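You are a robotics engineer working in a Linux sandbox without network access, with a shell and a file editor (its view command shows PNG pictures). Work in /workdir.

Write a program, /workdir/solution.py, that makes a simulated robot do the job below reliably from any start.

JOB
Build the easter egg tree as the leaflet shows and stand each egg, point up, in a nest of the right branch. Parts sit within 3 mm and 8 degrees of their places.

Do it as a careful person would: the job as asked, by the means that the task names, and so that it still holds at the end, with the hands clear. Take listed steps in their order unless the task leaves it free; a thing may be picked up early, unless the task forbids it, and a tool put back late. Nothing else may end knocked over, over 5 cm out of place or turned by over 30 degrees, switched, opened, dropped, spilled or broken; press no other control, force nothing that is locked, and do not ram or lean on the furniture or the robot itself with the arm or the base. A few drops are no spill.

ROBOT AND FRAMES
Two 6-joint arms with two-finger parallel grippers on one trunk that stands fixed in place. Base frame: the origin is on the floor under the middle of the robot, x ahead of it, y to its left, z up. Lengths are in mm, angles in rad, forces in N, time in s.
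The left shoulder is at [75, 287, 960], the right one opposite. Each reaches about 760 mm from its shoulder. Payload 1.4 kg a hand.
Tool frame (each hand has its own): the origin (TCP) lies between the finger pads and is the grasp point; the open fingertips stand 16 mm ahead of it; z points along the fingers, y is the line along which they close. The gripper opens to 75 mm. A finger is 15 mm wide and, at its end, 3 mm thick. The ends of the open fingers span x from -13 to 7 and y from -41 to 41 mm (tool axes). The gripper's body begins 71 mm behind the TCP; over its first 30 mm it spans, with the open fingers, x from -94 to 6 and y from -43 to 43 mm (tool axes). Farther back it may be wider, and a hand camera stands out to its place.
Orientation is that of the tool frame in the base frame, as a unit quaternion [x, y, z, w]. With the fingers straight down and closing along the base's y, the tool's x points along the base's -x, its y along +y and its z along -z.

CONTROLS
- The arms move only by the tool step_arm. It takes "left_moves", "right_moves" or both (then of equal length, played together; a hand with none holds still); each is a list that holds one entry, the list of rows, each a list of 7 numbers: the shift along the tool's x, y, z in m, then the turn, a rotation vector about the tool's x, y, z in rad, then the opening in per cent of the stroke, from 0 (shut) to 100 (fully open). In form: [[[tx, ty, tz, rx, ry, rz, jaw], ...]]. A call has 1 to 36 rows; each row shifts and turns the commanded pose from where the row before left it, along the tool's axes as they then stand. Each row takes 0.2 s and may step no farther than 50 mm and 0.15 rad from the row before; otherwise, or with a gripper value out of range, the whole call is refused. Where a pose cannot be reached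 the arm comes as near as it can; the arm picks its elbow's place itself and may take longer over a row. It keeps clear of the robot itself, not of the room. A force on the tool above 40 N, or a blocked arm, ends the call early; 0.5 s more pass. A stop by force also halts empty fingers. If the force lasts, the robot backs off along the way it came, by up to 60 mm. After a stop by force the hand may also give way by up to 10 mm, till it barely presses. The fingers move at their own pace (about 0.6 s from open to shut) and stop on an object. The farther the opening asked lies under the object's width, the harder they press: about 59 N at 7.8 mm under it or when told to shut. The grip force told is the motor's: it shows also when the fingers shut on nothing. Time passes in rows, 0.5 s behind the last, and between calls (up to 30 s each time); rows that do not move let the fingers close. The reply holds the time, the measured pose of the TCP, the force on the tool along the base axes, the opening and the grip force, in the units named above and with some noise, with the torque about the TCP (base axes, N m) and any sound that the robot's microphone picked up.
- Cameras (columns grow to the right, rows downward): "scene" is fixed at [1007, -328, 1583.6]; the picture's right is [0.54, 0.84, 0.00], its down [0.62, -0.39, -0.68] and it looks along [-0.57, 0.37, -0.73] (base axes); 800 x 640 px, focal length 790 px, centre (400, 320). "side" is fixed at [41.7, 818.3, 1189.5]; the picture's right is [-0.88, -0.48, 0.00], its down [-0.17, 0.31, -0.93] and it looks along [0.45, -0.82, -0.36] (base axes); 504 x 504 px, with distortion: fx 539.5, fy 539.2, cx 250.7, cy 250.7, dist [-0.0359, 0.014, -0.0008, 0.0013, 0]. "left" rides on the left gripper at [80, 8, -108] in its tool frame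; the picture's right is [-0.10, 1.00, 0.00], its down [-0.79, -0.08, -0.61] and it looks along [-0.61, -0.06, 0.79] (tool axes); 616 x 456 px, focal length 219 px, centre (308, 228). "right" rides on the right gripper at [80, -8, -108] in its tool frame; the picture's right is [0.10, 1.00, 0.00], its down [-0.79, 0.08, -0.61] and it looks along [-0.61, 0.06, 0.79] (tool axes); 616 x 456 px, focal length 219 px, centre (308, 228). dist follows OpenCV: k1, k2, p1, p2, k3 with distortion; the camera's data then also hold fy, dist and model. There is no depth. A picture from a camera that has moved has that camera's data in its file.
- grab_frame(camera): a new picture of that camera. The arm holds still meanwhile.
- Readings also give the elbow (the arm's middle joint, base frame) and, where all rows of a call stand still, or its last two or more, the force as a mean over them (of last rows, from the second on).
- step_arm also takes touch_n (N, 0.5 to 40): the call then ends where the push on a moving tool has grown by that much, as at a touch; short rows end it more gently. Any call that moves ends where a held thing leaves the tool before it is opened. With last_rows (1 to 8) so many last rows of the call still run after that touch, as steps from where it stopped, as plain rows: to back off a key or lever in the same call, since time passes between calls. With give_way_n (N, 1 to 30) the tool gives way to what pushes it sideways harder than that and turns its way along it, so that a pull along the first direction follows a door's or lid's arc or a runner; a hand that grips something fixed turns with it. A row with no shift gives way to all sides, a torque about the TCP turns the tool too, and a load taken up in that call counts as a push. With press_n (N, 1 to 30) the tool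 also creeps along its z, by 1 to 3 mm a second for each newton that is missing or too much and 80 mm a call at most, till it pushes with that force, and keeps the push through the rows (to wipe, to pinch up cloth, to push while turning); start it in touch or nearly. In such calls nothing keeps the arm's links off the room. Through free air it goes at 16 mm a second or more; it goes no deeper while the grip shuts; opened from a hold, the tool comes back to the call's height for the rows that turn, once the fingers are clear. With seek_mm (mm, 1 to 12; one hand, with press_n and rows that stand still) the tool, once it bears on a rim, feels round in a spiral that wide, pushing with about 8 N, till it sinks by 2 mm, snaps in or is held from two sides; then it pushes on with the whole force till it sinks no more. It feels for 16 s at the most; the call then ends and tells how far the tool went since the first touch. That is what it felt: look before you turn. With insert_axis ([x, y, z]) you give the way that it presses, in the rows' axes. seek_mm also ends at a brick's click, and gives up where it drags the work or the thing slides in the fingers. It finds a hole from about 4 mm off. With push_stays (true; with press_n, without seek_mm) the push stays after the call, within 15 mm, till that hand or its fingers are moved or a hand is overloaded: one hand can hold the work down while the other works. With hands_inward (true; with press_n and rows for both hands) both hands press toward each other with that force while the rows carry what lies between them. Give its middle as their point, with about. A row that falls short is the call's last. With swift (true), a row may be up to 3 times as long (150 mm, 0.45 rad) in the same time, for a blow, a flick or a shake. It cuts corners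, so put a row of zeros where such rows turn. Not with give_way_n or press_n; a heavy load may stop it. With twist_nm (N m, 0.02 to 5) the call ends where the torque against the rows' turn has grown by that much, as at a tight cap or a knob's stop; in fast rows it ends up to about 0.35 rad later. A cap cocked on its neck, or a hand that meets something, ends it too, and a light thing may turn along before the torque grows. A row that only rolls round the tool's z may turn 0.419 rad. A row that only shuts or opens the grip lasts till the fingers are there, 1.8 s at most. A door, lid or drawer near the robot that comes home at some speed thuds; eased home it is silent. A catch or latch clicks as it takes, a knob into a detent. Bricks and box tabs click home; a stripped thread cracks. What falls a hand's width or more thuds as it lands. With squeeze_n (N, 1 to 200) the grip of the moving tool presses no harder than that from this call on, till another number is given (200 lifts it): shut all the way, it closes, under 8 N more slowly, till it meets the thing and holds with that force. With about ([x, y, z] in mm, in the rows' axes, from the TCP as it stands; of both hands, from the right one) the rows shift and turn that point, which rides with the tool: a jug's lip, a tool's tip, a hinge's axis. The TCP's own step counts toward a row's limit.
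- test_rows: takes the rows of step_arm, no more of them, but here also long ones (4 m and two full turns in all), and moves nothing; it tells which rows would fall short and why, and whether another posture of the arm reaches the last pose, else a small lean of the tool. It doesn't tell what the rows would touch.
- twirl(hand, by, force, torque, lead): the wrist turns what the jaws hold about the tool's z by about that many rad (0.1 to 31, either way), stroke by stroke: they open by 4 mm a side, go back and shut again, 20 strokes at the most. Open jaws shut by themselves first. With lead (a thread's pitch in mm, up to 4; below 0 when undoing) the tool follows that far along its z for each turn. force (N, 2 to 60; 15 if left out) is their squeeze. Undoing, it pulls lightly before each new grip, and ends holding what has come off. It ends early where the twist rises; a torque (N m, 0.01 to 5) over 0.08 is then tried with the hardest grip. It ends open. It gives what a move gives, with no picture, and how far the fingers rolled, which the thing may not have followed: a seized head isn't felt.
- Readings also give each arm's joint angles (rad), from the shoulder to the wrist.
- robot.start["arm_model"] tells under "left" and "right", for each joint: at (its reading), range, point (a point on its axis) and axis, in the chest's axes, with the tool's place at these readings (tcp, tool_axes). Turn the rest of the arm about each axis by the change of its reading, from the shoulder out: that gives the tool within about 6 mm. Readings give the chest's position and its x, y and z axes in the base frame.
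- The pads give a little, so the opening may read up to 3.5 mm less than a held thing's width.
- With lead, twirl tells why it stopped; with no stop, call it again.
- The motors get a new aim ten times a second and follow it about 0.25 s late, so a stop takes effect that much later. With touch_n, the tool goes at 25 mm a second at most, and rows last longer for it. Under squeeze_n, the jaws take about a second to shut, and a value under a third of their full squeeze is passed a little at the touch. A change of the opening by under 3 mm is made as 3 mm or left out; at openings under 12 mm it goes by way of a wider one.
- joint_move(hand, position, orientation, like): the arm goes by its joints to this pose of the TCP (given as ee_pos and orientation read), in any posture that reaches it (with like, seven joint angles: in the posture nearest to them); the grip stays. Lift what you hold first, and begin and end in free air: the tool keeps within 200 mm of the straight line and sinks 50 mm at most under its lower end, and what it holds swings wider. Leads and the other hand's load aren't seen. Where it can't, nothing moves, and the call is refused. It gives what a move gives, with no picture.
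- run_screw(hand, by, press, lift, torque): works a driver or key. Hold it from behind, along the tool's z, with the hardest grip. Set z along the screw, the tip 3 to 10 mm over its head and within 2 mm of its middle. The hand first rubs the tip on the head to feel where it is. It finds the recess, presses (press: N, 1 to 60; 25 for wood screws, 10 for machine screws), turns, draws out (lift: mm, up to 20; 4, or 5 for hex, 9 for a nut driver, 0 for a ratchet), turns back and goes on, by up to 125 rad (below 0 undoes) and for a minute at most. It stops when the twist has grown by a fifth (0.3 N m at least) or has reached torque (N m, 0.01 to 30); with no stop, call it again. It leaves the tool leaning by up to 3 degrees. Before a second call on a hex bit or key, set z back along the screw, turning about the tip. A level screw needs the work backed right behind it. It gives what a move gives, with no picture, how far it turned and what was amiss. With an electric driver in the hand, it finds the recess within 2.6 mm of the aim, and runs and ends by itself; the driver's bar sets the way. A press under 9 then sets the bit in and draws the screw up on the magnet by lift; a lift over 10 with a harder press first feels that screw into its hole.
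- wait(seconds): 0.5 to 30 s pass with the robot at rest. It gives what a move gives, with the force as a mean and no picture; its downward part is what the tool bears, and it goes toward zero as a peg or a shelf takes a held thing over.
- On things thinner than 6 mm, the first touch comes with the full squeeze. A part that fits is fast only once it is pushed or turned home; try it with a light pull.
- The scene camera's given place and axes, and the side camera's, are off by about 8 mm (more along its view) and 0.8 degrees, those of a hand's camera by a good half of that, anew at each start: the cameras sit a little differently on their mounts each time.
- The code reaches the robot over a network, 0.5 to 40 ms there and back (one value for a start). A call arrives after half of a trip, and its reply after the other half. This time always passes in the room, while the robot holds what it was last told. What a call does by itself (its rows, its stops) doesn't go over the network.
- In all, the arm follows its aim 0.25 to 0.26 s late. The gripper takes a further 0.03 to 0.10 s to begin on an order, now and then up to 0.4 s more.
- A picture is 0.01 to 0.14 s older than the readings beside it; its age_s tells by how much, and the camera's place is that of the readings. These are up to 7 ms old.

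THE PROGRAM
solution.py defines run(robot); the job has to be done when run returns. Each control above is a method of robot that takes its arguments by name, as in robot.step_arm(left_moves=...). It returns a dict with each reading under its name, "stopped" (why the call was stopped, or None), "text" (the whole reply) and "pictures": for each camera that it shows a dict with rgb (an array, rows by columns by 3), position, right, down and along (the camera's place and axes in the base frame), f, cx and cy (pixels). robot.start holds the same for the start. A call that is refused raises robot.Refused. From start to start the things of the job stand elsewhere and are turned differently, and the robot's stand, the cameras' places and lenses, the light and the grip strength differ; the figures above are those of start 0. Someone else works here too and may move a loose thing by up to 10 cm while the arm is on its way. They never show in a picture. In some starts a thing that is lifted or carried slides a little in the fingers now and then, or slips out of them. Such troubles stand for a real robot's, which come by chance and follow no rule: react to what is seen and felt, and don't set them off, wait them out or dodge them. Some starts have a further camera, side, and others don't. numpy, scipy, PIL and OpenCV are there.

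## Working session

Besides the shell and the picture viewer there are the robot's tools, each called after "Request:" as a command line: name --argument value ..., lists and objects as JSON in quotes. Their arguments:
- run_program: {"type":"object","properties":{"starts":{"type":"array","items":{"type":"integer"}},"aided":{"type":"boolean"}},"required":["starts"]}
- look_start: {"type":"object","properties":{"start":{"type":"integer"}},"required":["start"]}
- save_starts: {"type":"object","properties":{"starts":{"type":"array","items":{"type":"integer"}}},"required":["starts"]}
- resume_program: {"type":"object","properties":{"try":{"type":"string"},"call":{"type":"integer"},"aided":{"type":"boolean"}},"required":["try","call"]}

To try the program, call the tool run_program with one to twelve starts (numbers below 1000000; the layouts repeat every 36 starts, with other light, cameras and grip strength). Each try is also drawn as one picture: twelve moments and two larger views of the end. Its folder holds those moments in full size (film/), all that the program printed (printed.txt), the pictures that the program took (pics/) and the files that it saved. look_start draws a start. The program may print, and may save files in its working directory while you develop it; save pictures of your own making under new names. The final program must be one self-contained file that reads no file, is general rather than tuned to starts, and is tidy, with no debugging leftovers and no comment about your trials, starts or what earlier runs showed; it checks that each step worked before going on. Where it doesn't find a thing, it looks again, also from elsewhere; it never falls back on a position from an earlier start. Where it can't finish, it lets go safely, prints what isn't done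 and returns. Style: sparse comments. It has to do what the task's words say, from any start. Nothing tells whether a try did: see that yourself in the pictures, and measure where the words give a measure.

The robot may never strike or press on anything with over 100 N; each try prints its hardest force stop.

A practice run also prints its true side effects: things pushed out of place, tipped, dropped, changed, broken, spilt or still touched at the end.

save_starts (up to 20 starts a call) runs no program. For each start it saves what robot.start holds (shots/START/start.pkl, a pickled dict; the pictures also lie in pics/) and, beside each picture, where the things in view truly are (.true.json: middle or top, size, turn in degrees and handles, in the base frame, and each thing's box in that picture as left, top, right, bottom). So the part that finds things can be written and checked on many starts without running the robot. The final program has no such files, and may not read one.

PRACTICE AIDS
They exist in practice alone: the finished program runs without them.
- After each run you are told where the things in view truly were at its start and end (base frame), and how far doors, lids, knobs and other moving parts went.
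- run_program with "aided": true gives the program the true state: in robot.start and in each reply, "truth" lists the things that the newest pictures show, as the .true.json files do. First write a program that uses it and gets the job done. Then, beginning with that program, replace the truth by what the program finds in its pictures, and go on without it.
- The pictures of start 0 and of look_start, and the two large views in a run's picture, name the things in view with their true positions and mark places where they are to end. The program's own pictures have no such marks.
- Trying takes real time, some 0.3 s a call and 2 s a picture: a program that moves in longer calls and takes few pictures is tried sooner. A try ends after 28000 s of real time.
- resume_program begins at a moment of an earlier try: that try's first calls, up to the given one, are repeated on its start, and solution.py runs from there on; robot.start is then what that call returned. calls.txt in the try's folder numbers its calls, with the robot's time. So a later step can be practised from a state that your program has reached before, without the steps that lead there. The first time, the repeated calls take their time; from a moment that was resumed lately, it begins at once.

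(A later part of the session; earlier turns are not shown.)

```bash
cd /workdir; cat dev/a.txt | tail -3; pkill -f dry.py; export OMP_NUM_THREADS=1; cat > dev/dryall.sh <<'E'
#!/bin/bash
cd /workdir; export OMP_NUM_THREADS=1
echo "$@" | tr ' ' '\n' | xargs -P2 -I{} sh -c 'timeout 500 python3 dev/dry.py {} 2>&1 || echo {}: TIMEOUT' > dev/dry.txt
E
chmod +x dev/dryall.sh; nohup dev/dryall.sh $(seq 1 35) >/dev/null 2>&1 &
```

```text
0: picks 14 sim 445s pics 180 cpu 63s | trunk r c1 t-20 r0 | long l c1 t-10 r0 | trunk r c1 t-20 r0 | middle l c1 t-10 r0 | trunk l c1 t-10 r0 | short l c1 t-20 r0 | bird r c6* t-20 r0 | bird r c2 t-30 r0 | red l c4 t-35 r0 | red r c1 t0 r0 | watch True 351 | blue l c6 t-55 r0 | blue r c1 t-20 r0 | yellow l c3 t-50 r0 | yellow r c1 t-25 r0
4: picks 17 sim 536s pics 211 cpu 151s | trunk l c2 t-30 r0 | long l c7* t0 r11 | long l c1 t-30 r0 | trunk l c5 t-75 r0 | middle l c1 t-30 r0 | trunk r c11 t-90 r0 | short l c4 t30 r0 | bird r c2 t-50 r0 | red r c6* t-25 r0 | red l c1 t10 r0 | red r c2 t-35 r0 | blue r c9* t-35 r0 | blue r c5 t-90 r0 | blue r c1 t-25 r0 | yellow r c6* t-10 r0 | yellow l c2 t-50 r0 | yellow r c1 t-35 r0
```

Request:
run_program --starts '[0,3,6,8,13,15,20,27]'

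```text
start 0: the program ran to its end; ended at 577 s after 369 calls; force stops 0; side effects: none; picture: runs/009_start0/film.png
truly, at the start (base frame, mm): trunk piece middle [317.0, -25.0, 783.0], turned 142.0 degrees; long branch middle [520.0, 285.0, 760.0], turned -90.0 degrees; red easter egg middle [520.0, -115.0, 779.0], turned -90.0 degrees; red easter egg middle [440.0, -115.0, 779.0], turned -90.0 degrees; trunk piece middle [340.0, -127.0, 783.0], turned -90.0 degrees; middle branch middle [440.0, 285.0, 760.0], turned -90.0 degrees; blue easter egg middle [520.0, -190.0, 779.0], turned -90.0 degrees; blue easter egg middle [440.0, -190.0, 779.0], turned -90.0 degrees; trunk piece middle [340.0, -189.0, 783.0], turned -90.0 degrees; short branch middle [360.0, 285.0, 760.0], turned -90.0 degrees; yellow easter egg middle [520.0, -265.0, 779.0], turned -90.0 degrees; yellow easter egg middle [440.0, -265.0, 779.0], turned -90.0 degrees; wooden bird middle [340.0, -260.0, 782.0], turned -90.0 degrees; egg tree foot middle [440.0, 60.0, 773.0], turned -90.0 degrees; pale work board middle [420.0, 60.0, 750.0], turned -90.0 degrees
truly, at the end (base frame, mm): trunk piece middle [441.0, 59.0, 855.0], turned 178.0 degrees; long branch middle [441.0, 59.0, 820.0], turned 87.0 degrees; red easter egg middle [520.0, -115.0, 779.0], turned -90.0 degrees; red easter egg middle [440.0, -115.0, 779.0], turned -90.0 degrees; trunk piece middle [441.0, 60.0, 901.0], turned -92.0 degrees; middle branch middle [441.0, 60.0, 866.0], turned -3.0 degrees; blue easter egg middle [520.0, -190.0, 779.0], turned -90.0 degrees; blue easter egg middle [440.0, -190.0, 779.0], turned -90.0 degrees; trunk piece middle [441.0, 59.0, 809.0], turned -92.0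 degrees; short branch middle [441.0, 60.0, 912.0], turned -92.0 degrees; yellow easter egg middle [520.0, -265.0, 779.0], turned -90.0 degrees; yellow easter egg middle [440.0, -265.0, 779.0], turned -90.0 degrees; wooden bird middle [496.0, 186.0, 764.0], turned -59.0 degrees
the bird is not where it was
no hold on the bird
no hold takes the bird to its place
no hold takes the bird to its place
no hold takes the bird to its place
no hold takes the bird to its place
no hold takes the bird to its place
no hold takes the bird to its place
no hold takes the bird to its place
no hold takes the bird to its place
Not done: the bird is not in its place. Not on the tree: red egg, red egg, blue egg, blue egg, yellow egg, yellow egg, bird

start 3: the program ran to its end; ended at 1160 s after 707 calls; force stops 0; side effects: none; picture: runs/009_start3/film.png
truly, at the start (base frame, mm): trunk piece middle [390.0, -15.0, 783.0], turned -90.0 degrees; long branch middle [570.0, 335.0, 760.0], turned -90.0 degrees; red easter egg middle [570.0, -65.0, 779.0], turned -90.0 degrees; red easter egg middle [490.0, -65.0, 779.0], turned -90.0 degrees; trunk piece middle [343.0, 17.0, 783.0], turned -84.0 degrees; middle branch middle [490.0, 335.0, 760.0], turned -90.0 degrees; blue easter egg middle [570.0, -140.0, 779.0], turned -90.0 degrees; blue easter egg middle [490.0, -140.0, 779.0], turned -90.0 degrees; trunk piece middle [390.0, -139.0, 783.0], turned -90.0 degrees; short branch middle [410.0, 335.0, 760.0], turned -90.0 degrees; yellow easter egg middle [570.0, -215.0, 779.0], turned -90.0 degrees; yellow easter egg middle [490.0, -215.0, 779.0], turned -90.0 degrees; wooden bird middle [390.0, -210.0, 782.0], turned -90.0 degrees; egg tree foot middle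 [490.0, 110.0, 773.0], turned -90.0 degrees; pale work board middle [470.0, 110.0, 750.0], turned -90.0 degrees
truly, at the end (base frame, mm): trunk piece middle [490.0, 110.0, 809.0], turned -91.0 degrees; long branch middle [490.0, 110.0, 820.0], turned 86.0 degrees; red easter egg middle [570.0, -65.0, 779.0], turned -90.0 degrees; red easter egg middle [490.0, -65.0, 779.0], turned -90.0 degrees; trunk piece middle [490.0, 110.0, 855.0], turned -93.0 degrees; middle branch middle [490.0, 110.0, 866.0], turned 177.0 degrees; blue easter egg middle [570.0, -140.0, 779.0], turned -90.0 degrees; blue easter egg middle [490.0, -140.0, 779.0], turned -90.0 degrees; trunk piece middle [490.0, 110.0, 901.0], turned -90.0 degrees; short branch middle [490.0, 110.0, 912.0], turned -90.0 degrees; yellow easter egg middle [570.0, -215.0, 779.0], turned -90.0 degrees; yellow easter egg middle [490.0, -215.0, 779.0], turned -90.0 degrees; wooden bird middle [397.0, -212.0, 774.0], turned -80.0 degrees
the trunk piece does not go on to the peg
the bird is not where it was
the bird is not where it was
the bird is not to be found
the bird is not to be found
the bird is not to be found
the bird is not to be found
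the bird is not to be found
the bird is not to be found
the bird is not to be found
the bird is not to be found
the bird is not to be found
the bird is not to be found
Not done: the bird is not in its place. Not on the tree: red egg, red egg, blue egg, blue egg, yellow egg, yellow egg, bird

start 6: the program ran to its end; ended at 829 s after 617 calls; force stops 1, the hardest at 40 N; side effects: none; picture: runs/009_start6/film.png
truly, at the start (base frame, mm): trunk piece middle [414.0, -13.0, 783.0], turned -32.0 degrees; long branch middle [620.0, 285.0, 760.0], turned -90.0 degrees; red easter egg middle [620.0, -115.0, 779.0], turned -90.0 degrees; red easter egg middle [540.0, -115.0, 779.0], turned -90.0 degrees; trunk piece middle [440.0, -127.0, 783.0], turned -90.0 degrees; middle branch middle [540.0, 285.0, 760.0], turned -90.0 degrees; blue easter egg middle [620.0, -190.0, 779.0], turned -90.0 degrees; blue easter egg middle [540.0, -190.0, 779.0], turned -90.0 degrees; trunk piece middle [440.0, -189.0, 783.0], turned -90.0 degrees; short branch middle [460.0, 285.0, 760.0], turned -90.0 degrees; yellow easter egg middle [620.0, -265.0, 779.0], turned -90.0 degrees; yellow easter egg middle [540.0, -265.0, 779.0], turned -90.0 degrees; wooden bird middle [440.0, -260.0, 782.0], turned -90.0 degrees; pale work board middle [520.0, 60.0, 750.0], turned -90.0 degrees; egg tree foot middle [540.0, 60.0, 773.0], turned -90.0 degrees
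truly, at the end (base frame, mm): trunk piece middle [541.0, 59.0, 809.0], turned 0.0 degrees; long branch middle [620.0, 285.0, 760.0], turned -90.0 degrees; red easter egg middle [620.0, -115.0, 779.0], turned -90.0 degrees; red easter egg middle [540.0, -115.0, 779.0], turned -90.0 degrees; trunk piece middle [440.0, -127.0, 783.0], turned -90.0 degrees; middle branch middle [613.0, 27.0, 760.0], turned -90.0 degrees; blue easter egg middle [620.0, -190.0, 779.0], turned -90.0 degrees; blue easter egg middle [540.0, -190.0, 779.0], turned -90.0 degrees; trunk piece middle [440.0, -189.0, 783.0], turned -90.0 degrees; short branch middle [460.0, 285.0, 760.0], turned -90.0 degrees; yellow easter egg middle [620.0, -265.0, 779.0], turned -90.0 degrees; yellow easter egg middle [540.0, -265.0, 779.0], turned -90.0 degrees; wooden bird middle [440.0, -260.0, 782.0], turned -90.0 degrees
the trunk piece does not go on to the peg
the trunk piece does not go on to the peg
the long branch does not go on to the peg
the left arm stopped: stopped in row 3 (left hand): the force on the tool passed its limit at 40 N (the readings are from after the stop); the commanded pose is now the measured one
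the left arm stopped: left hand out of reach, approached as far as the arm can
no hold takes the long branch to its place
no hold takes the long branch to its place
no hold takes the long branch to its place
no hold takes the long branch to its place
no hold takes the long branch to its place
no hold takes the long branch to its place
no hold takes the long branch to its place
Not done: the long branch is not in its place. Not on the tree: long branch, middle branch, short branch, red egg, red egg, blue egg, blue egg, yellow egg, yellow egg, trunk piece, trunk piece, bird

start 8: the program ran to its end; ended at 296 s after 186 calls; force stops 0; side effects: none; picture: runs/009_start8/film.png
truly, at the start (base frame, mm): trunk piece middle [349.0, -109.0, 783.0], turned -179.0 degrees; long branch middle [570.0, 185.0, 760.0], turned -90.0 degrees; red easter egg middle [570.0, -215.0, 779.0], turned -90.0 degrees; red easter egg middle [490.0, -215.0, 779.0], turned -90.0 degrees; trunk piece middle [390.0, -227.0, 783.0], turned -90.0 degrees; middle branch middle [490.0, 185.0, 760.0], turned -90.0 degrees; blue easter egg middle [570.0, -290.0, 779.0], turned -90.0 degrees; blue easter egg middle [490.0, -290.0, 779.0], turned -90.0 degrees; trunk piece middle [390.0, -289.0, 783.0], turned -90.0 degrees; short branch middle [410.0, 185.0, 760.0], turned -90.0 degrees; yellow easter egg middle [570.0, -365.0, 779.0], turned -90.0 degrees; yellow easter egg middle [490.0, -365.0, 779.0], turned -90.0 degrees; wooden bird middle [390.0, -360.0, 782.0], turned -90.0 degrees; pale work board middle [470.0, -40.0, 750.0], turned -90.0 degrees; egg tree foot middle [490.0, -40.0, 773.0], turned -90.0 degrees
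truly, at the end (base frame, mm): trunk piece middle [349.0, -109.0, 783.0], turned -179.0 degrees; long branch middle [592.0, 161.0, 760.0], turned -88.0 degrees; red easter egg middle [570.0, -215.0, 779.0], turned -90.0 degrees; red easter egg middle [490.0, -215.0, 779.0], turned -90.0 degrees; trunk piece middle [390.0, -227.0, 783.0], turned -90.0 degrees; middle branch middle [490.0, 185.0, 760.0], turned -90.0 degrees; blue easter egg middle [570.0, -290.0, 779.0], turned -90.0 degrees; blue easter egg middle [490.0, -290.0, 779.0], turned -90.0 degrees; trunk piece middle [491.0, -41.0, 809.0], turned -90.0 degrees; short branch middle [410.0, 185.0, 760.0], turned -90.0 degrees; yellow easter egg middle [570.0, -365.0, 779.0], turned -90.0 degrees; yellow easter egg middle [490.0, -365.0, 779.0], turned -90.0 degrees; wooden bird middle [390.0, -360.0, 782.0], turned -90.0 degrees
the long branch is not where it was
no hold takes the long branch to its place
no hold takes the long branch to its place
no hold takes the long branch to its place
no hold takes the long branch to its place
the long branch is not where it was
the long branch is not where it was
the long branch is not where it was
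the long branch does not go on to the peg
no hold takes the long branch to its place
the long branch is not where it was
Not done: the long branch is not in its place. Not on the tree: long branch, middle branch, short branch, red egg, red egg, blue egg, blue egg, yellow egg, yellow egg, trunk piece, trunk piece, bird

start 13: the program ran to its end; ended at 574 s after 253 calls; force stops 0; side effects: none; picture: runs/009_start13/film.png
truly, at the start (base frame, mm): trunk piece middle [285.0, -38.0, 783.0], turned -52.0 degrees; long branch middle [520.0, 235.0, 760.0], turned -90.0 degrees; red easter egg middle [520.0, -165.0, 779.0], turned -90.0 degrees; red easter egg middle [440.0, -165.0, 779.0], turned -90.0 degrees; trunk piece middle [359.0, -421.0, 753.0], turned -173.0 degrees; middle branch middle [440.0, 235.0, 760.0], turned -90.0 degrees; blue easter egg middle [520.0, -240.0, 779.0], turned -90.0 degrees; blue easter egg middle [440.0, -240.0, 779.0], turned -90.0 degrees; trunk piece middle [467.0, -410.0, 754.0], turned -180.0 degrees; short branch middle [360.0, 235.0, 760.0], turned -90.0 degrees; yellow easter egg middle [520.0, -315.0, 779.0], turned -90.0 degrees; yellow easter egg middle [440.0, -315.0, 779.0], turned -90.0 degrees; wooden bird middle [340.0, -310.0, 782.0], turned -90.0 degrees; egg tree foot middle [440.0, 10.0, 773.0], turned -90.0 degrees; pale work board middle [420.0, 10.0, 750.0], turned -90.0 degrees
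truly, at the end (base frame, mm): trunk piece middle [437.0, 11.0, 809.0], turned 180.0 degrees; long branch middle [519.0, 235.0, 760.0], turned -90.0 degrees; red easter egg middle [522.0, -158.0, 777.0], turned -84.0 degrees; red easter egg middle [439.0, -165.0, 779.0], turned -90.0 degrees; trunk piece middle [516.0, -79.0, 765.0], turned -129.0 degrees; middle branch middle [439.0, 235.0, 760.0], turned -90.0 degrees; blue easter egg middle [519.0, -240.0, 779.0], turned -90.0 degrees; blue easter egg middle [439.0, -240.0, 779.0], turned -90.0 degrees; trunk piece middle [316.0, -103.0, 765.0], turned 45.0 degrees; short branch middle [359.0, 235.0, 760.0], turned -90.0 degrees; yellow easter egg middle [519.0, -315.0, 779.0], turned -90.0 degrees; yellow easter egg middle [439.0, -315.0, 779.0], turned -90.0 degrees; wooden bird middle [339.0, -310.0, 782.0], turned -90.0 degrees
truly, parts that move: brown mailer right inner wall turns from 90 (shut) to 0 (open) degrees: 0 at the start, 0 to 0 on the way, 0 at the end
no hold on the trunk piece
the right arm stopped: stopped in row 6 (right hand): the held thing left the tool; the commanded pose is now the measured one
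the right arm cannot reach
the trunk piece is turned otherwise than it seemed
the trunk piece is held awkwardly
no hold takes the trunk piece to its place
no hold takes the trunk piece to its place
the trunk piece is not where it was
Not done: the trunk piece is not in its place. Not on the tree: long branch, middle branch, short branch, red egg, red egg, blue egg, blue egg, yellow egg, yellow egg, trunk piece, trunk piece, trunk piece, bird

start 15: the program ran to its end; ended at 1396 s after 746 calls; force stops 0; side effects: none; picture: runs/009_start15/film.png
truly, at the start (base frame, mm): trunk piece middle [242.0, 76.0, 783.0], turned 77.0 degrees; long branch middle [470.0, 385.0, 760.0], turned -90.0 degrees; red easter egg middle [470.0, -15.0, 779.0], turned -90.0 degrees; red easter egg middle [390.0, -15.0, 779.0], turned -90.0 degrees; trunk piece middle [290.0, -27.0, 783.0], turned -90.0 degrees; middle branch middle [390.0, 385.0, 760.0], turned -90.0 degrees; blue easter egg middle [470.0, -90.0, 779.0], turned -90.0 degrees; blue easter egg middle [390.0, -90.0, 779.0], turned -90.0 degrees; trunk piece middle [290.0, -89.0, 783.0], turned -90.0 degrees; short branch middle [295.0, 389.0, 760.0], turned -102.0 degrees; yellow easter egg middle [470.0, -165.0, 779.0], turned -90.0 degrees; yellow easter egg middle [390.0, -165.0, 779.0], turned -90.0 degrees; wooden bird middle [290.0, -160.0, 782.0], turned -90.0 degrees; egg tree foot middle [390.0, 160.0, 773.0], turned -90.0 degrees; pale work board middle [370.0, 160.0, 750.0], turned -90.0 degrees
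truly, at the end (base frame, mm): trunk piece middle [397.0, 161.0, 902.0], turned -180.0 degrees; long branch middle [390.0, 160.0, 820.0], turned 91.0 degrees; red easter egg middle [389.0, 270.0, 845.0], turned -101.0 degrees; red easter egg middle [392.0, 49.0, 845.0], turned -63.0 degrees; trunk piece middle [390.0, 160.0, 809.0], turned -90.0 degrees; middle branch middle [393.0, 160.0, 868.0], turned 180.0 degrees; blue easter egg middle [470.0, -90.0, 779.0], turned -90.0 degrees; blue easter egg middle [479.0, 159.0, 881.0], turned -72.0 degrees; trunk piece middle [392.0, 160.0, 856.0], turned -90.0 degrees; short branch middle [398.0, 161.0, 913.0], turned 91.0 degrees; yellow easter egg middle [470.0, -165.0, 779.0], turned -90.0 degrees; yellow easter egg middle [390.0, -165.0, 779.0], turned -90.0 degrees; wooden bird middle [403.0, 161.0, 946.0], turned -89.0 degrees; egg tree foot middle [390.0, 160.0, 773.0], turned -90.0 degrees; pale work board middle [370.0, 160.0, 750.0], turned -90.0 degrees
truly, parts that move: shoe brush drawer slides from 0 (shut) to 192 (open) mm: 0 at the start, 0 to 0 on the way, 0 at the end
no hold takes the bird to its place
the bird is not to be found
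the bird is not to be found
the bird is not to be found
the bird is not to be found
the bird is not to be found
the bird is not to be found
the bird is not to be found
the bird is not to be found
the bird is not to be found
the bird is not to be found
the bird is not to be found
the bird is not to be found
Not done: the bird is not in its place. Not on the tree: blue egg, yellow egg, yellow egg, bird

start 20: the program ran to its end; ended at 950 s after 626 calls; force stops 0; side effects: none; picture: runs/009_start20/film.png
truly, at the start (base frame, mm): trunk piece middle [400.0, 11.0, 783.0], turned 85.0 degrees; long branch middle [620.0, 335.0, 760.0], turned -90.0 degrees; red easter egg middle [620.0, -65.0, 779.0], turned -90.0 degrees; red easter egg middle [540.0, -65.0, 779.0], turned -90.0 degrees; trunk piece middle [440.0, -77.0, 783.0], turned -90.0 degrees; middle branch middle [540.0, 335.0, 760.0], turned -90.0 degrees; blue easter egg middle [620.0, -140.0, 779.0], turned -90.0 degrees; blue easter egg middle [540.0, -140.0, 779.0], turned -90.0 degrees; trunk piece middle [501.0, -310.0, 754.0], turned -177.0 degrees; short branch middle [431.0, 333.0, 760.0], turned 133.0 degrees; yellow easter egg middle [620.0, -215.0, 779.0], turned -90.0 degrees; yellow easter egg middle [540.0, -215.0, 779.0], turned -90.0 degrees; wooden bird middle [440.0, -210.0, 782.0], turned -90.0 degrees; pale work board middle [520.0, 110.0, 750.0], turned -90.0 degrees; egg tree foot middle [540.0, 110.0, 773.0], turned -90.0 degrees
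truly, at the end (base frame, mm): trunk piece middle [540.0, 109.0, 809.0], turned -165.0 degrees; long branch middle [540.0, 109.0, 820.0], turned -72.0 degrees; red easter egg middle [620.0, -65.0, 779.0], turned -90.0 degrees; red easter egg middle [537.0, -73.0, 778.0], turned -95.0 degrees; trunk piece middle [540.0, 109.0, 855.0], turned 15.0 degrees; middle branch middle [540.0, 109.0, 866.0], turned 13.0 degrees; blue easter egg middle [620.0, -140.0, 779.0], turned -90.0 degrees; blue easter egg middle [540.0, -140.0, 779.0], turned -90.0 degrees; trunk piece middle [501.0, -310.0, 754.0], turned -177.0 degrees; short branch middle [431.0, 333.0, 760.0], turned 133.0 degrees; yellow easter egg middle [620.0, -215.0, 779.0], turned -90.0 degrees; yellow easter egg middle [502.0, -231.0, 772.0], turned 130.0 degrees; wooden bird middle [438.0, -211.0, 782.0], turned -113.0 degrees
the trunk piece does not go on to the peg
the long branch is held awkwardly
the trunk piece is not where it was
the trunk piece is not where it was
no hold takes the trunk piece to its place
no hold takes the trunk piece to its place
no hold takes the trunk piece to its place
the trunk piece is not where it was
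the trunk piece is not where it was
no hold takes the trunk piece to its place
no hold takes the trunk piece to its place
no hold takes the trunk piece to its place
no hold takes the trunk piece to its place
no hold takes the trunk piece to its place
Not done: the trunk piece is not in its place. Not on the tree: short branch, red egg, red egg, blue egg, blue egg, yellow egg, yellow egg, trunk piece, bird

start 27: the program ran to its end; ended at 928 s after 576 calls; force stops 0; side effects: none; picture: runs/009_start27/film.png
truly, at the start (base frame, mm): trunk piece middle [231.0, 108.0, 783.0], turned -71.0 degrees; long branch middle [470.0, 385.0, 760.0], turned -90.0 degrees; red easter egg middle [470.0, -15.0, 779.0], turned -90.0 degrees; red easter egg middle [390.0, -15.0, 779.0], turned -90.0 degrees; trunk piece middle [257.0, -258.0, 753.0], turned -82.0 degrees; middle branch middle [390.0, 385.0, 760.0], turned -90.0 degrees; blue easter egg middle [470.0, -90.0, 779.0], turned -90.0 degrees; blue easter egg middle [390.0, -90.0, 779.0], turned -90.0 degrees; trunk piece middle [331.0, -261.0, 753.0], turned -174.0 degrees; short branch middle [246.0, 374.0, 760.0], turned -147.0 degrees; yellow easter egg middle [470.0, -165.0, 779.0], turned -90.0 degrees; yellow easter egg middle [390.0, -165.0, 779.0], turned -90.0 degrees; wooden bird middle [290.0, -160.0, 782.0], turned -90.0 degrees; egg tree foot middle [390.0, 160.0, 773.0], turned -90.0 degrees; pale work board middle [370.0, 160.0, 750.0], turned -90.0 degrees; egg tree leaflet middle [670.0, 209.0, 873.0], turned -86.0 degrees
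truly, at the end (base frame, mm): trunk piece middle [390.0, 160.0, 809.0], turned -90.0 degrees; long branch middle [390.0, 160.0, 820.0], turned -90.0 degrees; red easter egg middle [390.0, 270.0, 845.0], turned -111.0 degrees; red easter egg middle [389.0, 50.0, 845.0], turned -86.0 degrees; trunk piece middle [389.0, 159.0, 901.0], turned -92.0 degrees; middle branch middle [389.0, 159.0, 866.0], turned 177.0 degrees; blue easter egg middle [303.0, 164.0, 891.0], turned -50.0 degrees; blue easter egg middle [472.0, 154.0, 891.0], turned -63.0 degrees; trunk piece middle [389.0, 159.0, 855.0], turned -90.0 degrees; short branch middle [390.0, 160.0, 912.0], turned -93.0 degrees; yellow easter egg middle [393.0, 216.0, 937.0], turned -176.0 degrees; yellow easter egg middle [386.0, 97.0, 933.0], turned 83.0 degrees; wooden bird middle [389.0, 159.0, 945.0], turned -92.0 degrees; egg tree foot middle [390.0, 160.0, 773.0], turned -90.0 degrees; pale work board middle [370.0, 160.0, 750.0], turned -90.0 degrees
the trunk piece is not where it was
the trunk piece is not where it was
```

```bash
cd /workdir; sort -n dev/dry.txt | sed 's/no hold takes the/nohold/g; s/ to its place//g' | cut -c1-230; grep -h "PUT\|FORGET\|wide" runs/009_start27/log.txt | cut -c1-170
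```

```text
1: picks 15 sim 460s pics 196 cpu 198s | watch True 300 | watch True 308 | watch True 334
2: picks 6 sim 208s pics 93 cpu 25s | !nohold bird | !nohold bird | !nohold bird | FAIL 'many'
3: picks 14 sim 446s pics 187 cpu 168s | 
4: picks 17 sim 536s pics 211 cpu 173s | 
5: picks 15 sim 460s pics 196 cpu 138s | watch True 301 | watch True 360
6: picks 17 sim 516s pics 209 cpu 138s | 
7: picks 6 sim 189s pics 93 cpu 26s | !nohold bird | !nohold bird | !nohold bird | FAIL 'many'
8: picks 14 sim 472s pics 185 cpu 107s | watch True 327
9: picks 15 sim 474s pics 192 cpu 127s | trunk r c18* t90 r0
10: picks 14 sim 444s pics 181 cpu 67s | watch True 351
11: picks 15 sim 472s pics 191 cpu 115s | 
12: picks 15 sim 469s pics 196 cpu 169s | watch True 300 | trunk r c15 t-90 r0 | watch True 360
13: picks 14 sim 489s pics 185 cpu 98s | watch True 334 | watch True 308
14: picks 1 sim 29s pics 17 cpu 4s | !nohold long branch | !nohold long branch | !nohold long branch | FAIL 'many'
15: picks 14 sim 464s pics 180 cpu 61s | bird l c20* t0 r0 | watch True 355
16: picks 4 sim 129s pics 62 cpu 51s | !nohold trunk piece | !nohold trunk piece | !nohold trunk piece | FAIL 'many'
17: picks 1 sim 34s pics 17 cpu 3s | !nohold long branch | !nohold long branch | !nohold long branch | FAIL 'many'
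18: picks 17 sim 492s pics 209 cpu 104s | blue r c14* t-30 r0
19: picks 13 sim 426s pics 174 cpu 57s | watch True 325
20: picks 18 sim 521s pics 214 cpu 131s | blue r c15* t-30 r0
21: picks 13 sim 440s pics 177 cpu 58s | watch True 310
22: picks 15 sim 487s pics 196 cpu 116s | watch True 317
23: picks 16 sim 479s pics 202 cpu 129s | watch True 308 | watch True 334
24: picks 16 sim 489s pics 202 cpu 128s | trunk r c17* t90 r0 | watch True 308 | watch True 333
25: picks 17 sim 516s pics 209 cpu 117s | 
26: picks 6 sim 212s pics 93 cpu 20s | !nohold bird | !nohold bird | !nohold bird | FAIL 'many'
27: picks 7 sim 220s pics 99 cpu 59s | trunk r c26* t75 r0 | !nohold bird | !nohold bird | !nohold bird | FAIL 'many'
28: picks 6 sim 200s pics 93 cpu 16s | !nohold bird | !nohold bird | !nohold bird | FAIL 'many'
29: picks 15 sim 486s pics 191 cpu 95s | watch True 327
30: picks 1 sim 33s pics 17 cpu 4s | !nohold long branch | !nohold long branch | !nohold long branch | FAIL 'many'
31: picks 14 sim 472s pics 185 cpu 91s | watch True 334 | watch True 326
32: picks 13 sim 440s pics 177 cpu 56s | watch True 348 | watch True 310
33: picks 14 sim 471s pics 185 cpu 83s | watch True 326
34: picks 6 sim 204s pics 93 cpu 16s | !nohold bird | !nohold bird | !nohold bird | FAIL 'many'
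35: picks 14 sim 459s pics 180 cpu 68s | watch True 301
[48 69s] PUT trunk piece on peg [-0.3  0.7  0.6] lean 1.1 hd 0.0 holds True | tree leans []
[81 119s] PUT long branch on trunk piece [-0.5 -0.3  1.5] lean 0.7 hd -0.3 holds True | tree leans [0.4]
[83 126s] FORGET trunk piece [ 270.1 -223.1  753.4] lean 90.4 hd -79.1
[87 143s] FORGET trunk piece [ 342.1 -226.   753.3] lean 91.0 hd -77.2
[141 232s] PUT trunk piece on trunk piece [0.2 0.3 0.4] lean 0.5 hd -0.3 holds True | tree leans [0.6 1.1]
[172 288s] PUT middle branch on trunk piece [ 0.  -0.5 -0.1] lean 1.7 hd 0.3 holds True | tree leans [0.8 0.1 0.1]
[213 349s] PUT trunk piece on trunk piece [-0.2  0.   0.4] lean 1.2 hd 89.9 holds True | tree leans [0.7 0.7 0.5 1. ]
[249 404s] PUT short branch on trunk piece [ 0.4  0.1 -0.8] lean 0.7 hd -0.2 holds True | tree leans [0.8 1.4 0.4 1.5 0.7]
[249 404s] FORGET bird [ 305.  -156.8  752.1] lean 0.7 hd 0.9
[265 432s] PUT bird on board [-1.9 -0.4 -0. ] lean 0.8 hd -0.2 holds True | tree leans [0.5 1.7 0.3 1.5 0.6 0.5]
[311 502s] PUT bird on trunk piece [-0.2 -0.3 -0.7] lean 0.9 hd 0.2 holds True | tree leans [0.9 0.5 0.9 0.8 0.4 1.1]
[339 554s] PUT red egg on long branch [-1.2 -0.   0.3] lean 2.2 hd -99.9 holds True | tree leans [1.6 3.1 2.3 3.8 3.4 3.5 3.3]
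[369 602s] PUT red egg on long branch [ 0.  -0.7  0. ] lean 3.5 hd -93.7 holds True | tree leans [0.8 1.3 0.4 0.3 1.6 0.8 2.2 3.5]
[399 651s] FORGET yellow egg [ 403.4 -159.8  752. ] lean 1.1 hd -0.9
[399 651s]   wide blue egg share 0.83 [ 2.4 -5.8 -9.9] [0.7 6.4 1.7]
[399 651s] PUT blue egg on middle branch [  4.5  -4.3 -10.1] lean 4.2 hd 26.2 holds False | tree leans [0.3 1.7 0.4 1.4 1.3 0.6 1.2 3.2 1.9]
[405 663s] FORGET blue egg [482.2 -82.8 751.9] lean 1.2 hd 0.9
[434 692s] PUT blue egg on middle branch [-0.1 -0.2  1.8] lean 2.6 hd 34.7 holds True | tree leans [1.8 1.6 3.6 6.  4.  4.4 2.8 2.5 2.4]
[466 742s]   wide blue egg share 0.81 [ 0.4  1.3 -4.4] [-0.8 -3.2  6.7]
[466 742s] PUT blue egg on middle branch [ 0.3  1.6 -4.1] lean 2.1 hd 42.7 holds False | tree leans [1.2 2.4 1.4 3.9 1.7 2.1 0.4 2.1 0.7 1.6]
[488 769s] PUT blue egg on middle branch [-0.7 -0.1  1.2] lean 0.5 hd 51.1 holds True | tree leans [1.1 2.8 0.9 0.8 0.3 0.2 1.3 2.2 1.1 1.8]
[518 823s]   wide yellow egg share 0.86 [1.2 0.2 0.4] [-17.1   5.5  -0.3]
[518 823s] PUT yellow egg on short branch [-0.7 -0.4  0.3] lean 17.5 hd -50.2 holds False | tree leans [1.  3.2 0.6 0.8 2.8 3.6 2.4 1.5 0.6 2.6 1.5]
[542 859s]   wide yellow egg share 0.85 [-0.7  0.3 -0.3] [-1.1 -6.8  4.4]
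[542 859s] PUT yellow egg on short branch [-0.7 -0.1 -0.7] lean 4.5 hd -154.8 holds True | tree leans [1.1 3.3 0.6 0.2 3.7 4.9 4.  1.3 0.4 2.4 1. ]
[554 890s]   wide yellow egg share 0.59 [15.   1.  -9.7] [ -0.8 -16.4  -1.3]
[557 894s]   wide yellow egg share 0.53 [ 0.   0.  -0.1] [ 0.   0.1 -0. ]
[560 897s]   wide yellow egg share 0.55 [ 0.1  0.1 -0.1] [-0.   0.1  0. ]
[566 905s]   wide yellow egg share 0.63 [-0.  -0.2  0. ] [-0.1 -0.   0. ]
[570 909s]   wide yellow egg share 0.44 [ 0.   0.  -0.1] [-0. -0.  0.]
[570 909s] PUT yellow egg on short branch [-0.7  1.1 -0.3] lean 1.7 hd -14.5 holds True | tree leans [0.6 2.6 0.6 0.8 3.2 4.8 2.5 0.9 1.2 1.9 1.4 9.1]
```

View /workdir/runs/009_start27/film.png

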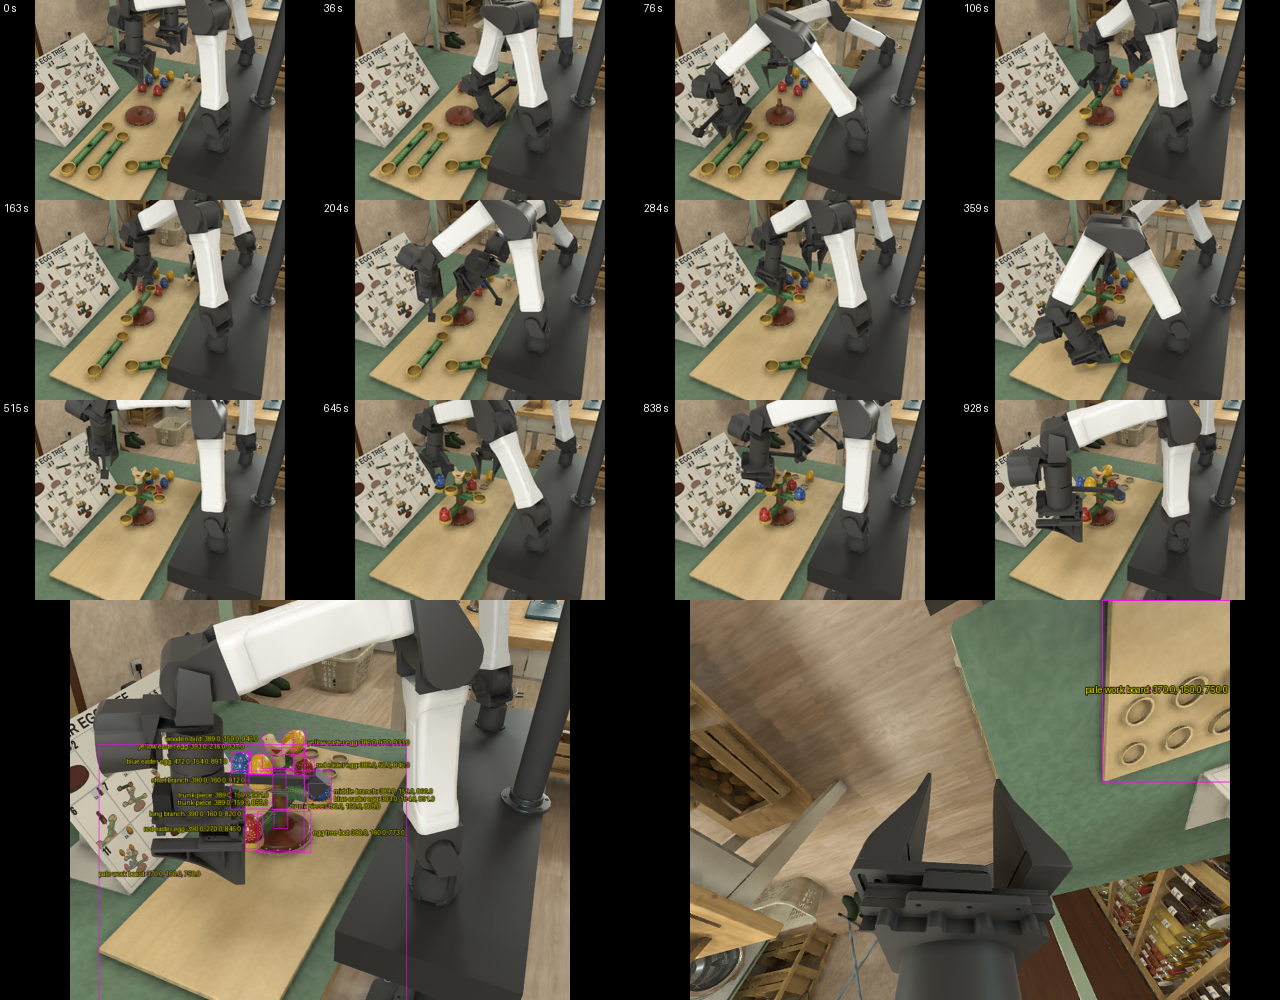

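```bash
cd /workdir && ls runs/009_start27/pics | grep -c true; for s in 0 3 15; do echo == $s; grep -h "PUT\|FORGET\|wide\|>>\|plan.*bird\|search.*bi \|grip" runs/009_start$s/log.txt | sed -n '/PUT short/,$p' | cut -c1-150 | uniq -f2 | head -34; done
```

```text
0
== 0
[194 280s] PUT short branch on trunk piece [-0.1  0.6  0.6] lean 0.8 hd -0.3 holds True | tree leans [0.1 0.2 0.4 1.3 0.4]
[194 280s] FORGET bird [ 346.4 -260.4  751.9] lean 1.0 hd -1.1
[196 285s] search 0.5s missing [] bi [ -80.4 -318.1    0.8] lean 1.0 hd 0.4
[196 285s] plan 0.1s bird [ 345.3 -258.4  752.8] lean 1.0 hd -0.6 cost 6.1 right to board [ 397.3 -161.1  752. ] tilt -20 roll 0
[201 295s]   grip r (0,) 26.5 17.6
[208 302s]   grip r (36.5,) 36.4 0.1
[210 303s] PUT bird on board [-0.9  0.5  1. ] lean 0.3 hd 0.6 holds True | tree leans [0.1 0.1 0.2 0.7 0.7 0.8]
[210 303s] plan 0.1s bird [ 396.4 -160.6  753. ] lean 0.3 hd -0.3 cost 2.2 left to trunk piece [451.4  58.7 915.5] tilt -30 roll 0
[222 326s]   grip l (0,) 26.5 17.6
[264 389s]   wide bird share 0.59 [ 5.5 -0.5  2. ] [-2.6 -4.7  5.3]
[294 433s] FORGET red egg [ 526.1 -118.9  751.8] lean 0.7 hd -1.2
[310 448s]   grip l (36.5,) 36.7 0.0
[313 450s]   wide bird share 0.57 [  2.7 -12.6  19.1] [-15.9  -3.6  -1.5]
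[313 450s] PUT bird on trunk piece [  0.5 -14.5  19.3] lean 15.9 hd -1.7 holds False | tree leans [2.5 2.8 4.  5.3 4.9 5.1]
[315 455s] plan 0.1s bird [459.6  39.5 934.7] lean 14.9 hd -4.2 cost 1.4 left to trunk piece [458.2  53.9 915.4] tilt -30 roll 0
[317 459s] FORGET bird [461.1  38.3 934.5] lean 14.5 hd -3.7
[317 459s] >> the bird is not where it was
[319 466s]   wide bird share 0.78 [-2.6  5.8  4.8] [1.8 0.8 0.2]
[319 466s] search 1.0s missing [] bi [ 90.2 103.8  20.9] lean 102.5 hd -168.4
[319 466s] plan 0.1s bird [522.8 160.7 772.9] lean 102.5 hd -169.4 cost 3.5 left to trunk piece [457.3  53.3 915.1] tilt -62 roll 0
[332 489s]   grip l (0,) 59.0 16.3
[333 490s]   grip l (75,) 74.6 0.1
[333 490s] FORGET bird [522.7 158.9 772.7] lean 102.4 hd -168.0
[333 490s] >> no hold on the bird
[353 537s] search 0.4s missing [] bi [97.4 97.2 14.4] lean 99.9 hd -149.3
[353 537s] plan 1.2s bird [529.9 154.  766.4] lean 99.9 hd -150.2 cost inf
[353 537s] FORGET bird [529.9 154.  766.4] lean 99.9 hd -150.2
[353 537s] >> no hold takes the bird to its place
[355 542s] search 0.4s missing [] bi [ 91.2 100.3  15.9] lean 98.5 hd -149.1
[355 542s] plan 1.2s bird [523.7 157.2 767.9] lean 98.5 hd -150.0 cost inf
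[355 542s] FORGET bird [523.7 157.2 767.9] lean 98.5 hd -150.0
[355 542s] >> no hold takes the bird to its place
[357 546s] search 0.5s missing [] bi [ 90.7 100.7  15.6] lean 97.6 hd -149.5
[357 546s] plan 1.2s bird [523.2 157.6 767.6] lean 97.6 hd -150.4 cost inf
== 3
[393 499s] PUT short branch on trunk piece [-0.7  0.7 -0.3] lean 0.0 hd -0.1 holds True | tree leans [0.2 1.7 0.7 0.3 0.2]
[393 499s] FORGET bird [ 395.9 -216.4  752. ] lean 1.1 hd 2.6
[395 504s] FORGET blue egg [ 493.4 -145.3  752.7] lean 0.2 hd 0.8
[395 504s]   wide bird share 0.55 [ 0. -0. -0.] [-0.1 -0.  -0. ]
[395 504s] search 1.3s missing [] be [  85.7 -196.2   20.7] lean 94.4 hd 73.8; bi [ -41.9 -276.2    0. ] lean 0.2 hd 135.5
[395 504s] plan 0.2s bird [ 433.9 -171.7  752. ] lean 0.2 hd 136.6 cost 5.6 right to board [373.6 -61.6 752. ] tilt -10 roll 0
[397 511s] FORGET red egg [492.  -69.5 752.8] lean 0.9 hd 7.9
[397 511s] FORGET blue egg [ 573.5 -145.5  752.1] lean 1.4 hd -2.1
[397 511s] FORGET blue egg [559.9 -89.5 772.8] lean 94.4 hd 75.1
[397 511s] FORGET bird [ 432.9 -170.4  751.9] lean 0.2 hd 136.3
[397 511s] >> the bird is not where it was
[399 519s]   wide red egg share 0.98 [ 3.3 -6.4  7.7] [ 1.  -3.1  1.1]
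[399 519s]   wide blue egg share 0.95 [-2.2 -1.8  8.7] [ 2.  -2.3  3.3]
[401 524s] FORGET red egg [572.9 -69.5 753.2] lean 0.5 hd 1.5
[401 524s]   wide red egg share 0.93 [ 1.6 -1.4  4.8] [ 1.4 -4.9  1.9]
[401 524s]   wide bird share 0.52 [-0.1  0.   0. ] [ 0.   0.1 -0. ]
[401 524s] search 1.5s missing [] re [166.3 -53.2  19.7] lean 83.8 hd 176.5; bi [ -60.1 -310.7    0.3] lean 0.6 hd 155.7
[401 524s] plan 0.2s bird [ 416.3 -206.6  752.3] lean 0.6 hd 156.8 cost 5.4 right to board [373.6 -61.6 752. ] tilt -10 roll 0
[403 532s] FORGET red egg [494.3 -63.  760.7] lean 3.4 hd 2.2
[403 532s] FORGET blue egg [ 491.1 -139.6  753.6] lean 0.8 hd -3.7
[403 532s] FORGET red egg [637.9  55.3 771.6] lean 83.6 hd 177.6
[403 532s] FORGET bird [ 416.2 -206.4  752.2] lean 0.6 hd 157.4
[403 532s] >> the bird is not where it was
[407 543s] FORGET blue egg [ 572.5 -141.2  762.6] lean 2.7 hd 3.0
[407 543s] FORGET red egg [496.9 -64.9 753.4] lean 1.0 hd -0.1
[409 547s] FORGET yellow egg [ 575.1 -219.7  752.9] lean 0.3 hd -5.1
[409 547s]   wide blue egg share 0.86 [ 1.1 -4.3 -3.5] [-5.8  0.7  2.6]
[409 547s]   wide yellow egg share 0.59 [ 9.7 -1.   0.3] [-6.3 -0.2  1.1]
[411 554s] FORGET blue egg [552.7 -28.4 749.2] lean 5.2 hd 1.7
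[411 554s] FORGET yellow egg [ 537.9 -168.3  752.3] lean 6.9 hd -2.0
[411 554s]   wide yellow egg share 0.67 [ 0.  0. -0.] [-0. -0.  0.]
[417 567s] FORGET red egg [612.1  94.7 772.4] lean 94.2 hd 178.3
[421 577s] FORGET red egg [ 485.7 -136.   772.7] lean 94.8 hd 78.4
[431 597s] FORGET yellow egg [ 494.5 -219.   752.7] lean 0.1 hd 3.6
== 15
[202 312s] PUT short branch on trunk piece [ 0.2  0.5 -0.3] lean 0.2 hd 179.8 holds True | tree leans [0.3 1.5 0.4 0.1 0.1]
[202 312s] FORGET bird [ 293.1 -157.9  751.9] lean 0.3 hd -0.0
[204 316s] search 0.4s missing [] bi [ -80.5 -318.5    0.5] lean 0.9 hd -0.0
[204 316s] plan 0.2s bird [ 292.4 -156.1  752.5] lean 0.9 hd 0.5 cost 13.5 right to board [271.3  -2.8 752. ] tilt 10 roll 0
[211 329s]   grip r (0,) 26.6 17.3
[218 339s]   grip r (36.6,) 36.4 0.0
[220 341s] PUT bird on board [2.5 1.9 0.6] lean 0.6 hd -1.1 holds False | tree leans [0.2 1.1 0.2 0.5 0.5 0.4]
[220 341s] plan 0.2s bird [269.4  -0.4 752.6] lean 0.6 hd 89.5 cost inf
[220 341s] FORGET bird [269.4  -0.4 752.6] lean 0.6 hd 89.5
[220 341s] >> no hold takes the bird to its place
[226 358s] search 0.4s missing [] bi [-100.6 -165.    -0.4] lean 0.1 hd 96.7
[226 358s] plan 0.1s bird [270.7  -2.8 751.6] lean 0.1 hd 97.3 cost 5.3 right to trunk piece [389.5 162.6 916. ] tilt -50 roll 0
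[233 370s]   grip r (0,) 26.6 16.4
[242 385s]   wide bird share 0.64 [ 1.8 -0.3 -4.2] [-3.4  4.3 -1.2]
[257 402s]   grip r (36.2,) 36.3 0.1
[260 404s] PUT bird on trunk piece [ 0.2 -0.1 -0.2] lean 1.0 hd 0.8 holds True | tree leans [0.1 0.3 0.6 1.8 0.1 1.5]
[270 433s]   grip l (0,) 40.9 17.2
[285 456s]   grip l (50.9,) 51.0 0.0
[288 458s] PUT red egg on long branch [0.6 0.3 1.4] lean 1.8 hd 76.3 holds True | tree leans [1.  1.5 1.2 1.3 1.6 1.6 2. ]
[301 489s]   grip l (0,) 39.9 17.0
[321 514s]   grip l (49.9,) 49.9 0.0
[324 515s] PUT red egg on long branch [0.5 0.  1.4] lean 1.1 hd 110.1 holds True | tree leans [0.3 0.7 0.2 0.3 0.5 0.3 1.8 2.5]
[334 539s]   grip l (0,) 40.4 17.2
[350 562s]   grip l (50.2,) 50.2 0.2
[353 563s]   wide blue egg share 0.81 [ 1.1  2.5 -5.2] [3.3 7.3 9.4]
[353 563s] PUT blue egg on middle branch [ 1.2  2.8 -6.1] lean 9.4 hd 21.0 holds False | tree leans [1.  1.6 0.7 1.7 0.9 0.6 1.4 2.8 1.8]
[355 571s] FORGET blue egg [472.  -85.4 751.4] lean 0.7 hd -2.1
[357 573s] FORGET yellow egg [ 472.1 -160.9  752.6] lean 0.7 hd 2.8
[358 576s]   grip l (0,) 40.9 16.7
[377 599s] FORGET bird [390.7 163.  915.8] lean 0.8 hd 2.9
[378 600s]   grip l (50.9,) 50.9 0.1
[381 602s] PUT blue egg on middle branch [-1.3  0.2 -1.7] lean 1.1 hd 39.8 holds True | tree leans [0.8 0.4 0.9 2.5 0.4 0.3 1.8 0.3]
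[414 686s] >> the bird is not to be found
[744 1388s] >> Not done: the bird is not in its place. Not on the tree: blue egg, yellow egg, yellow egg, bird
```

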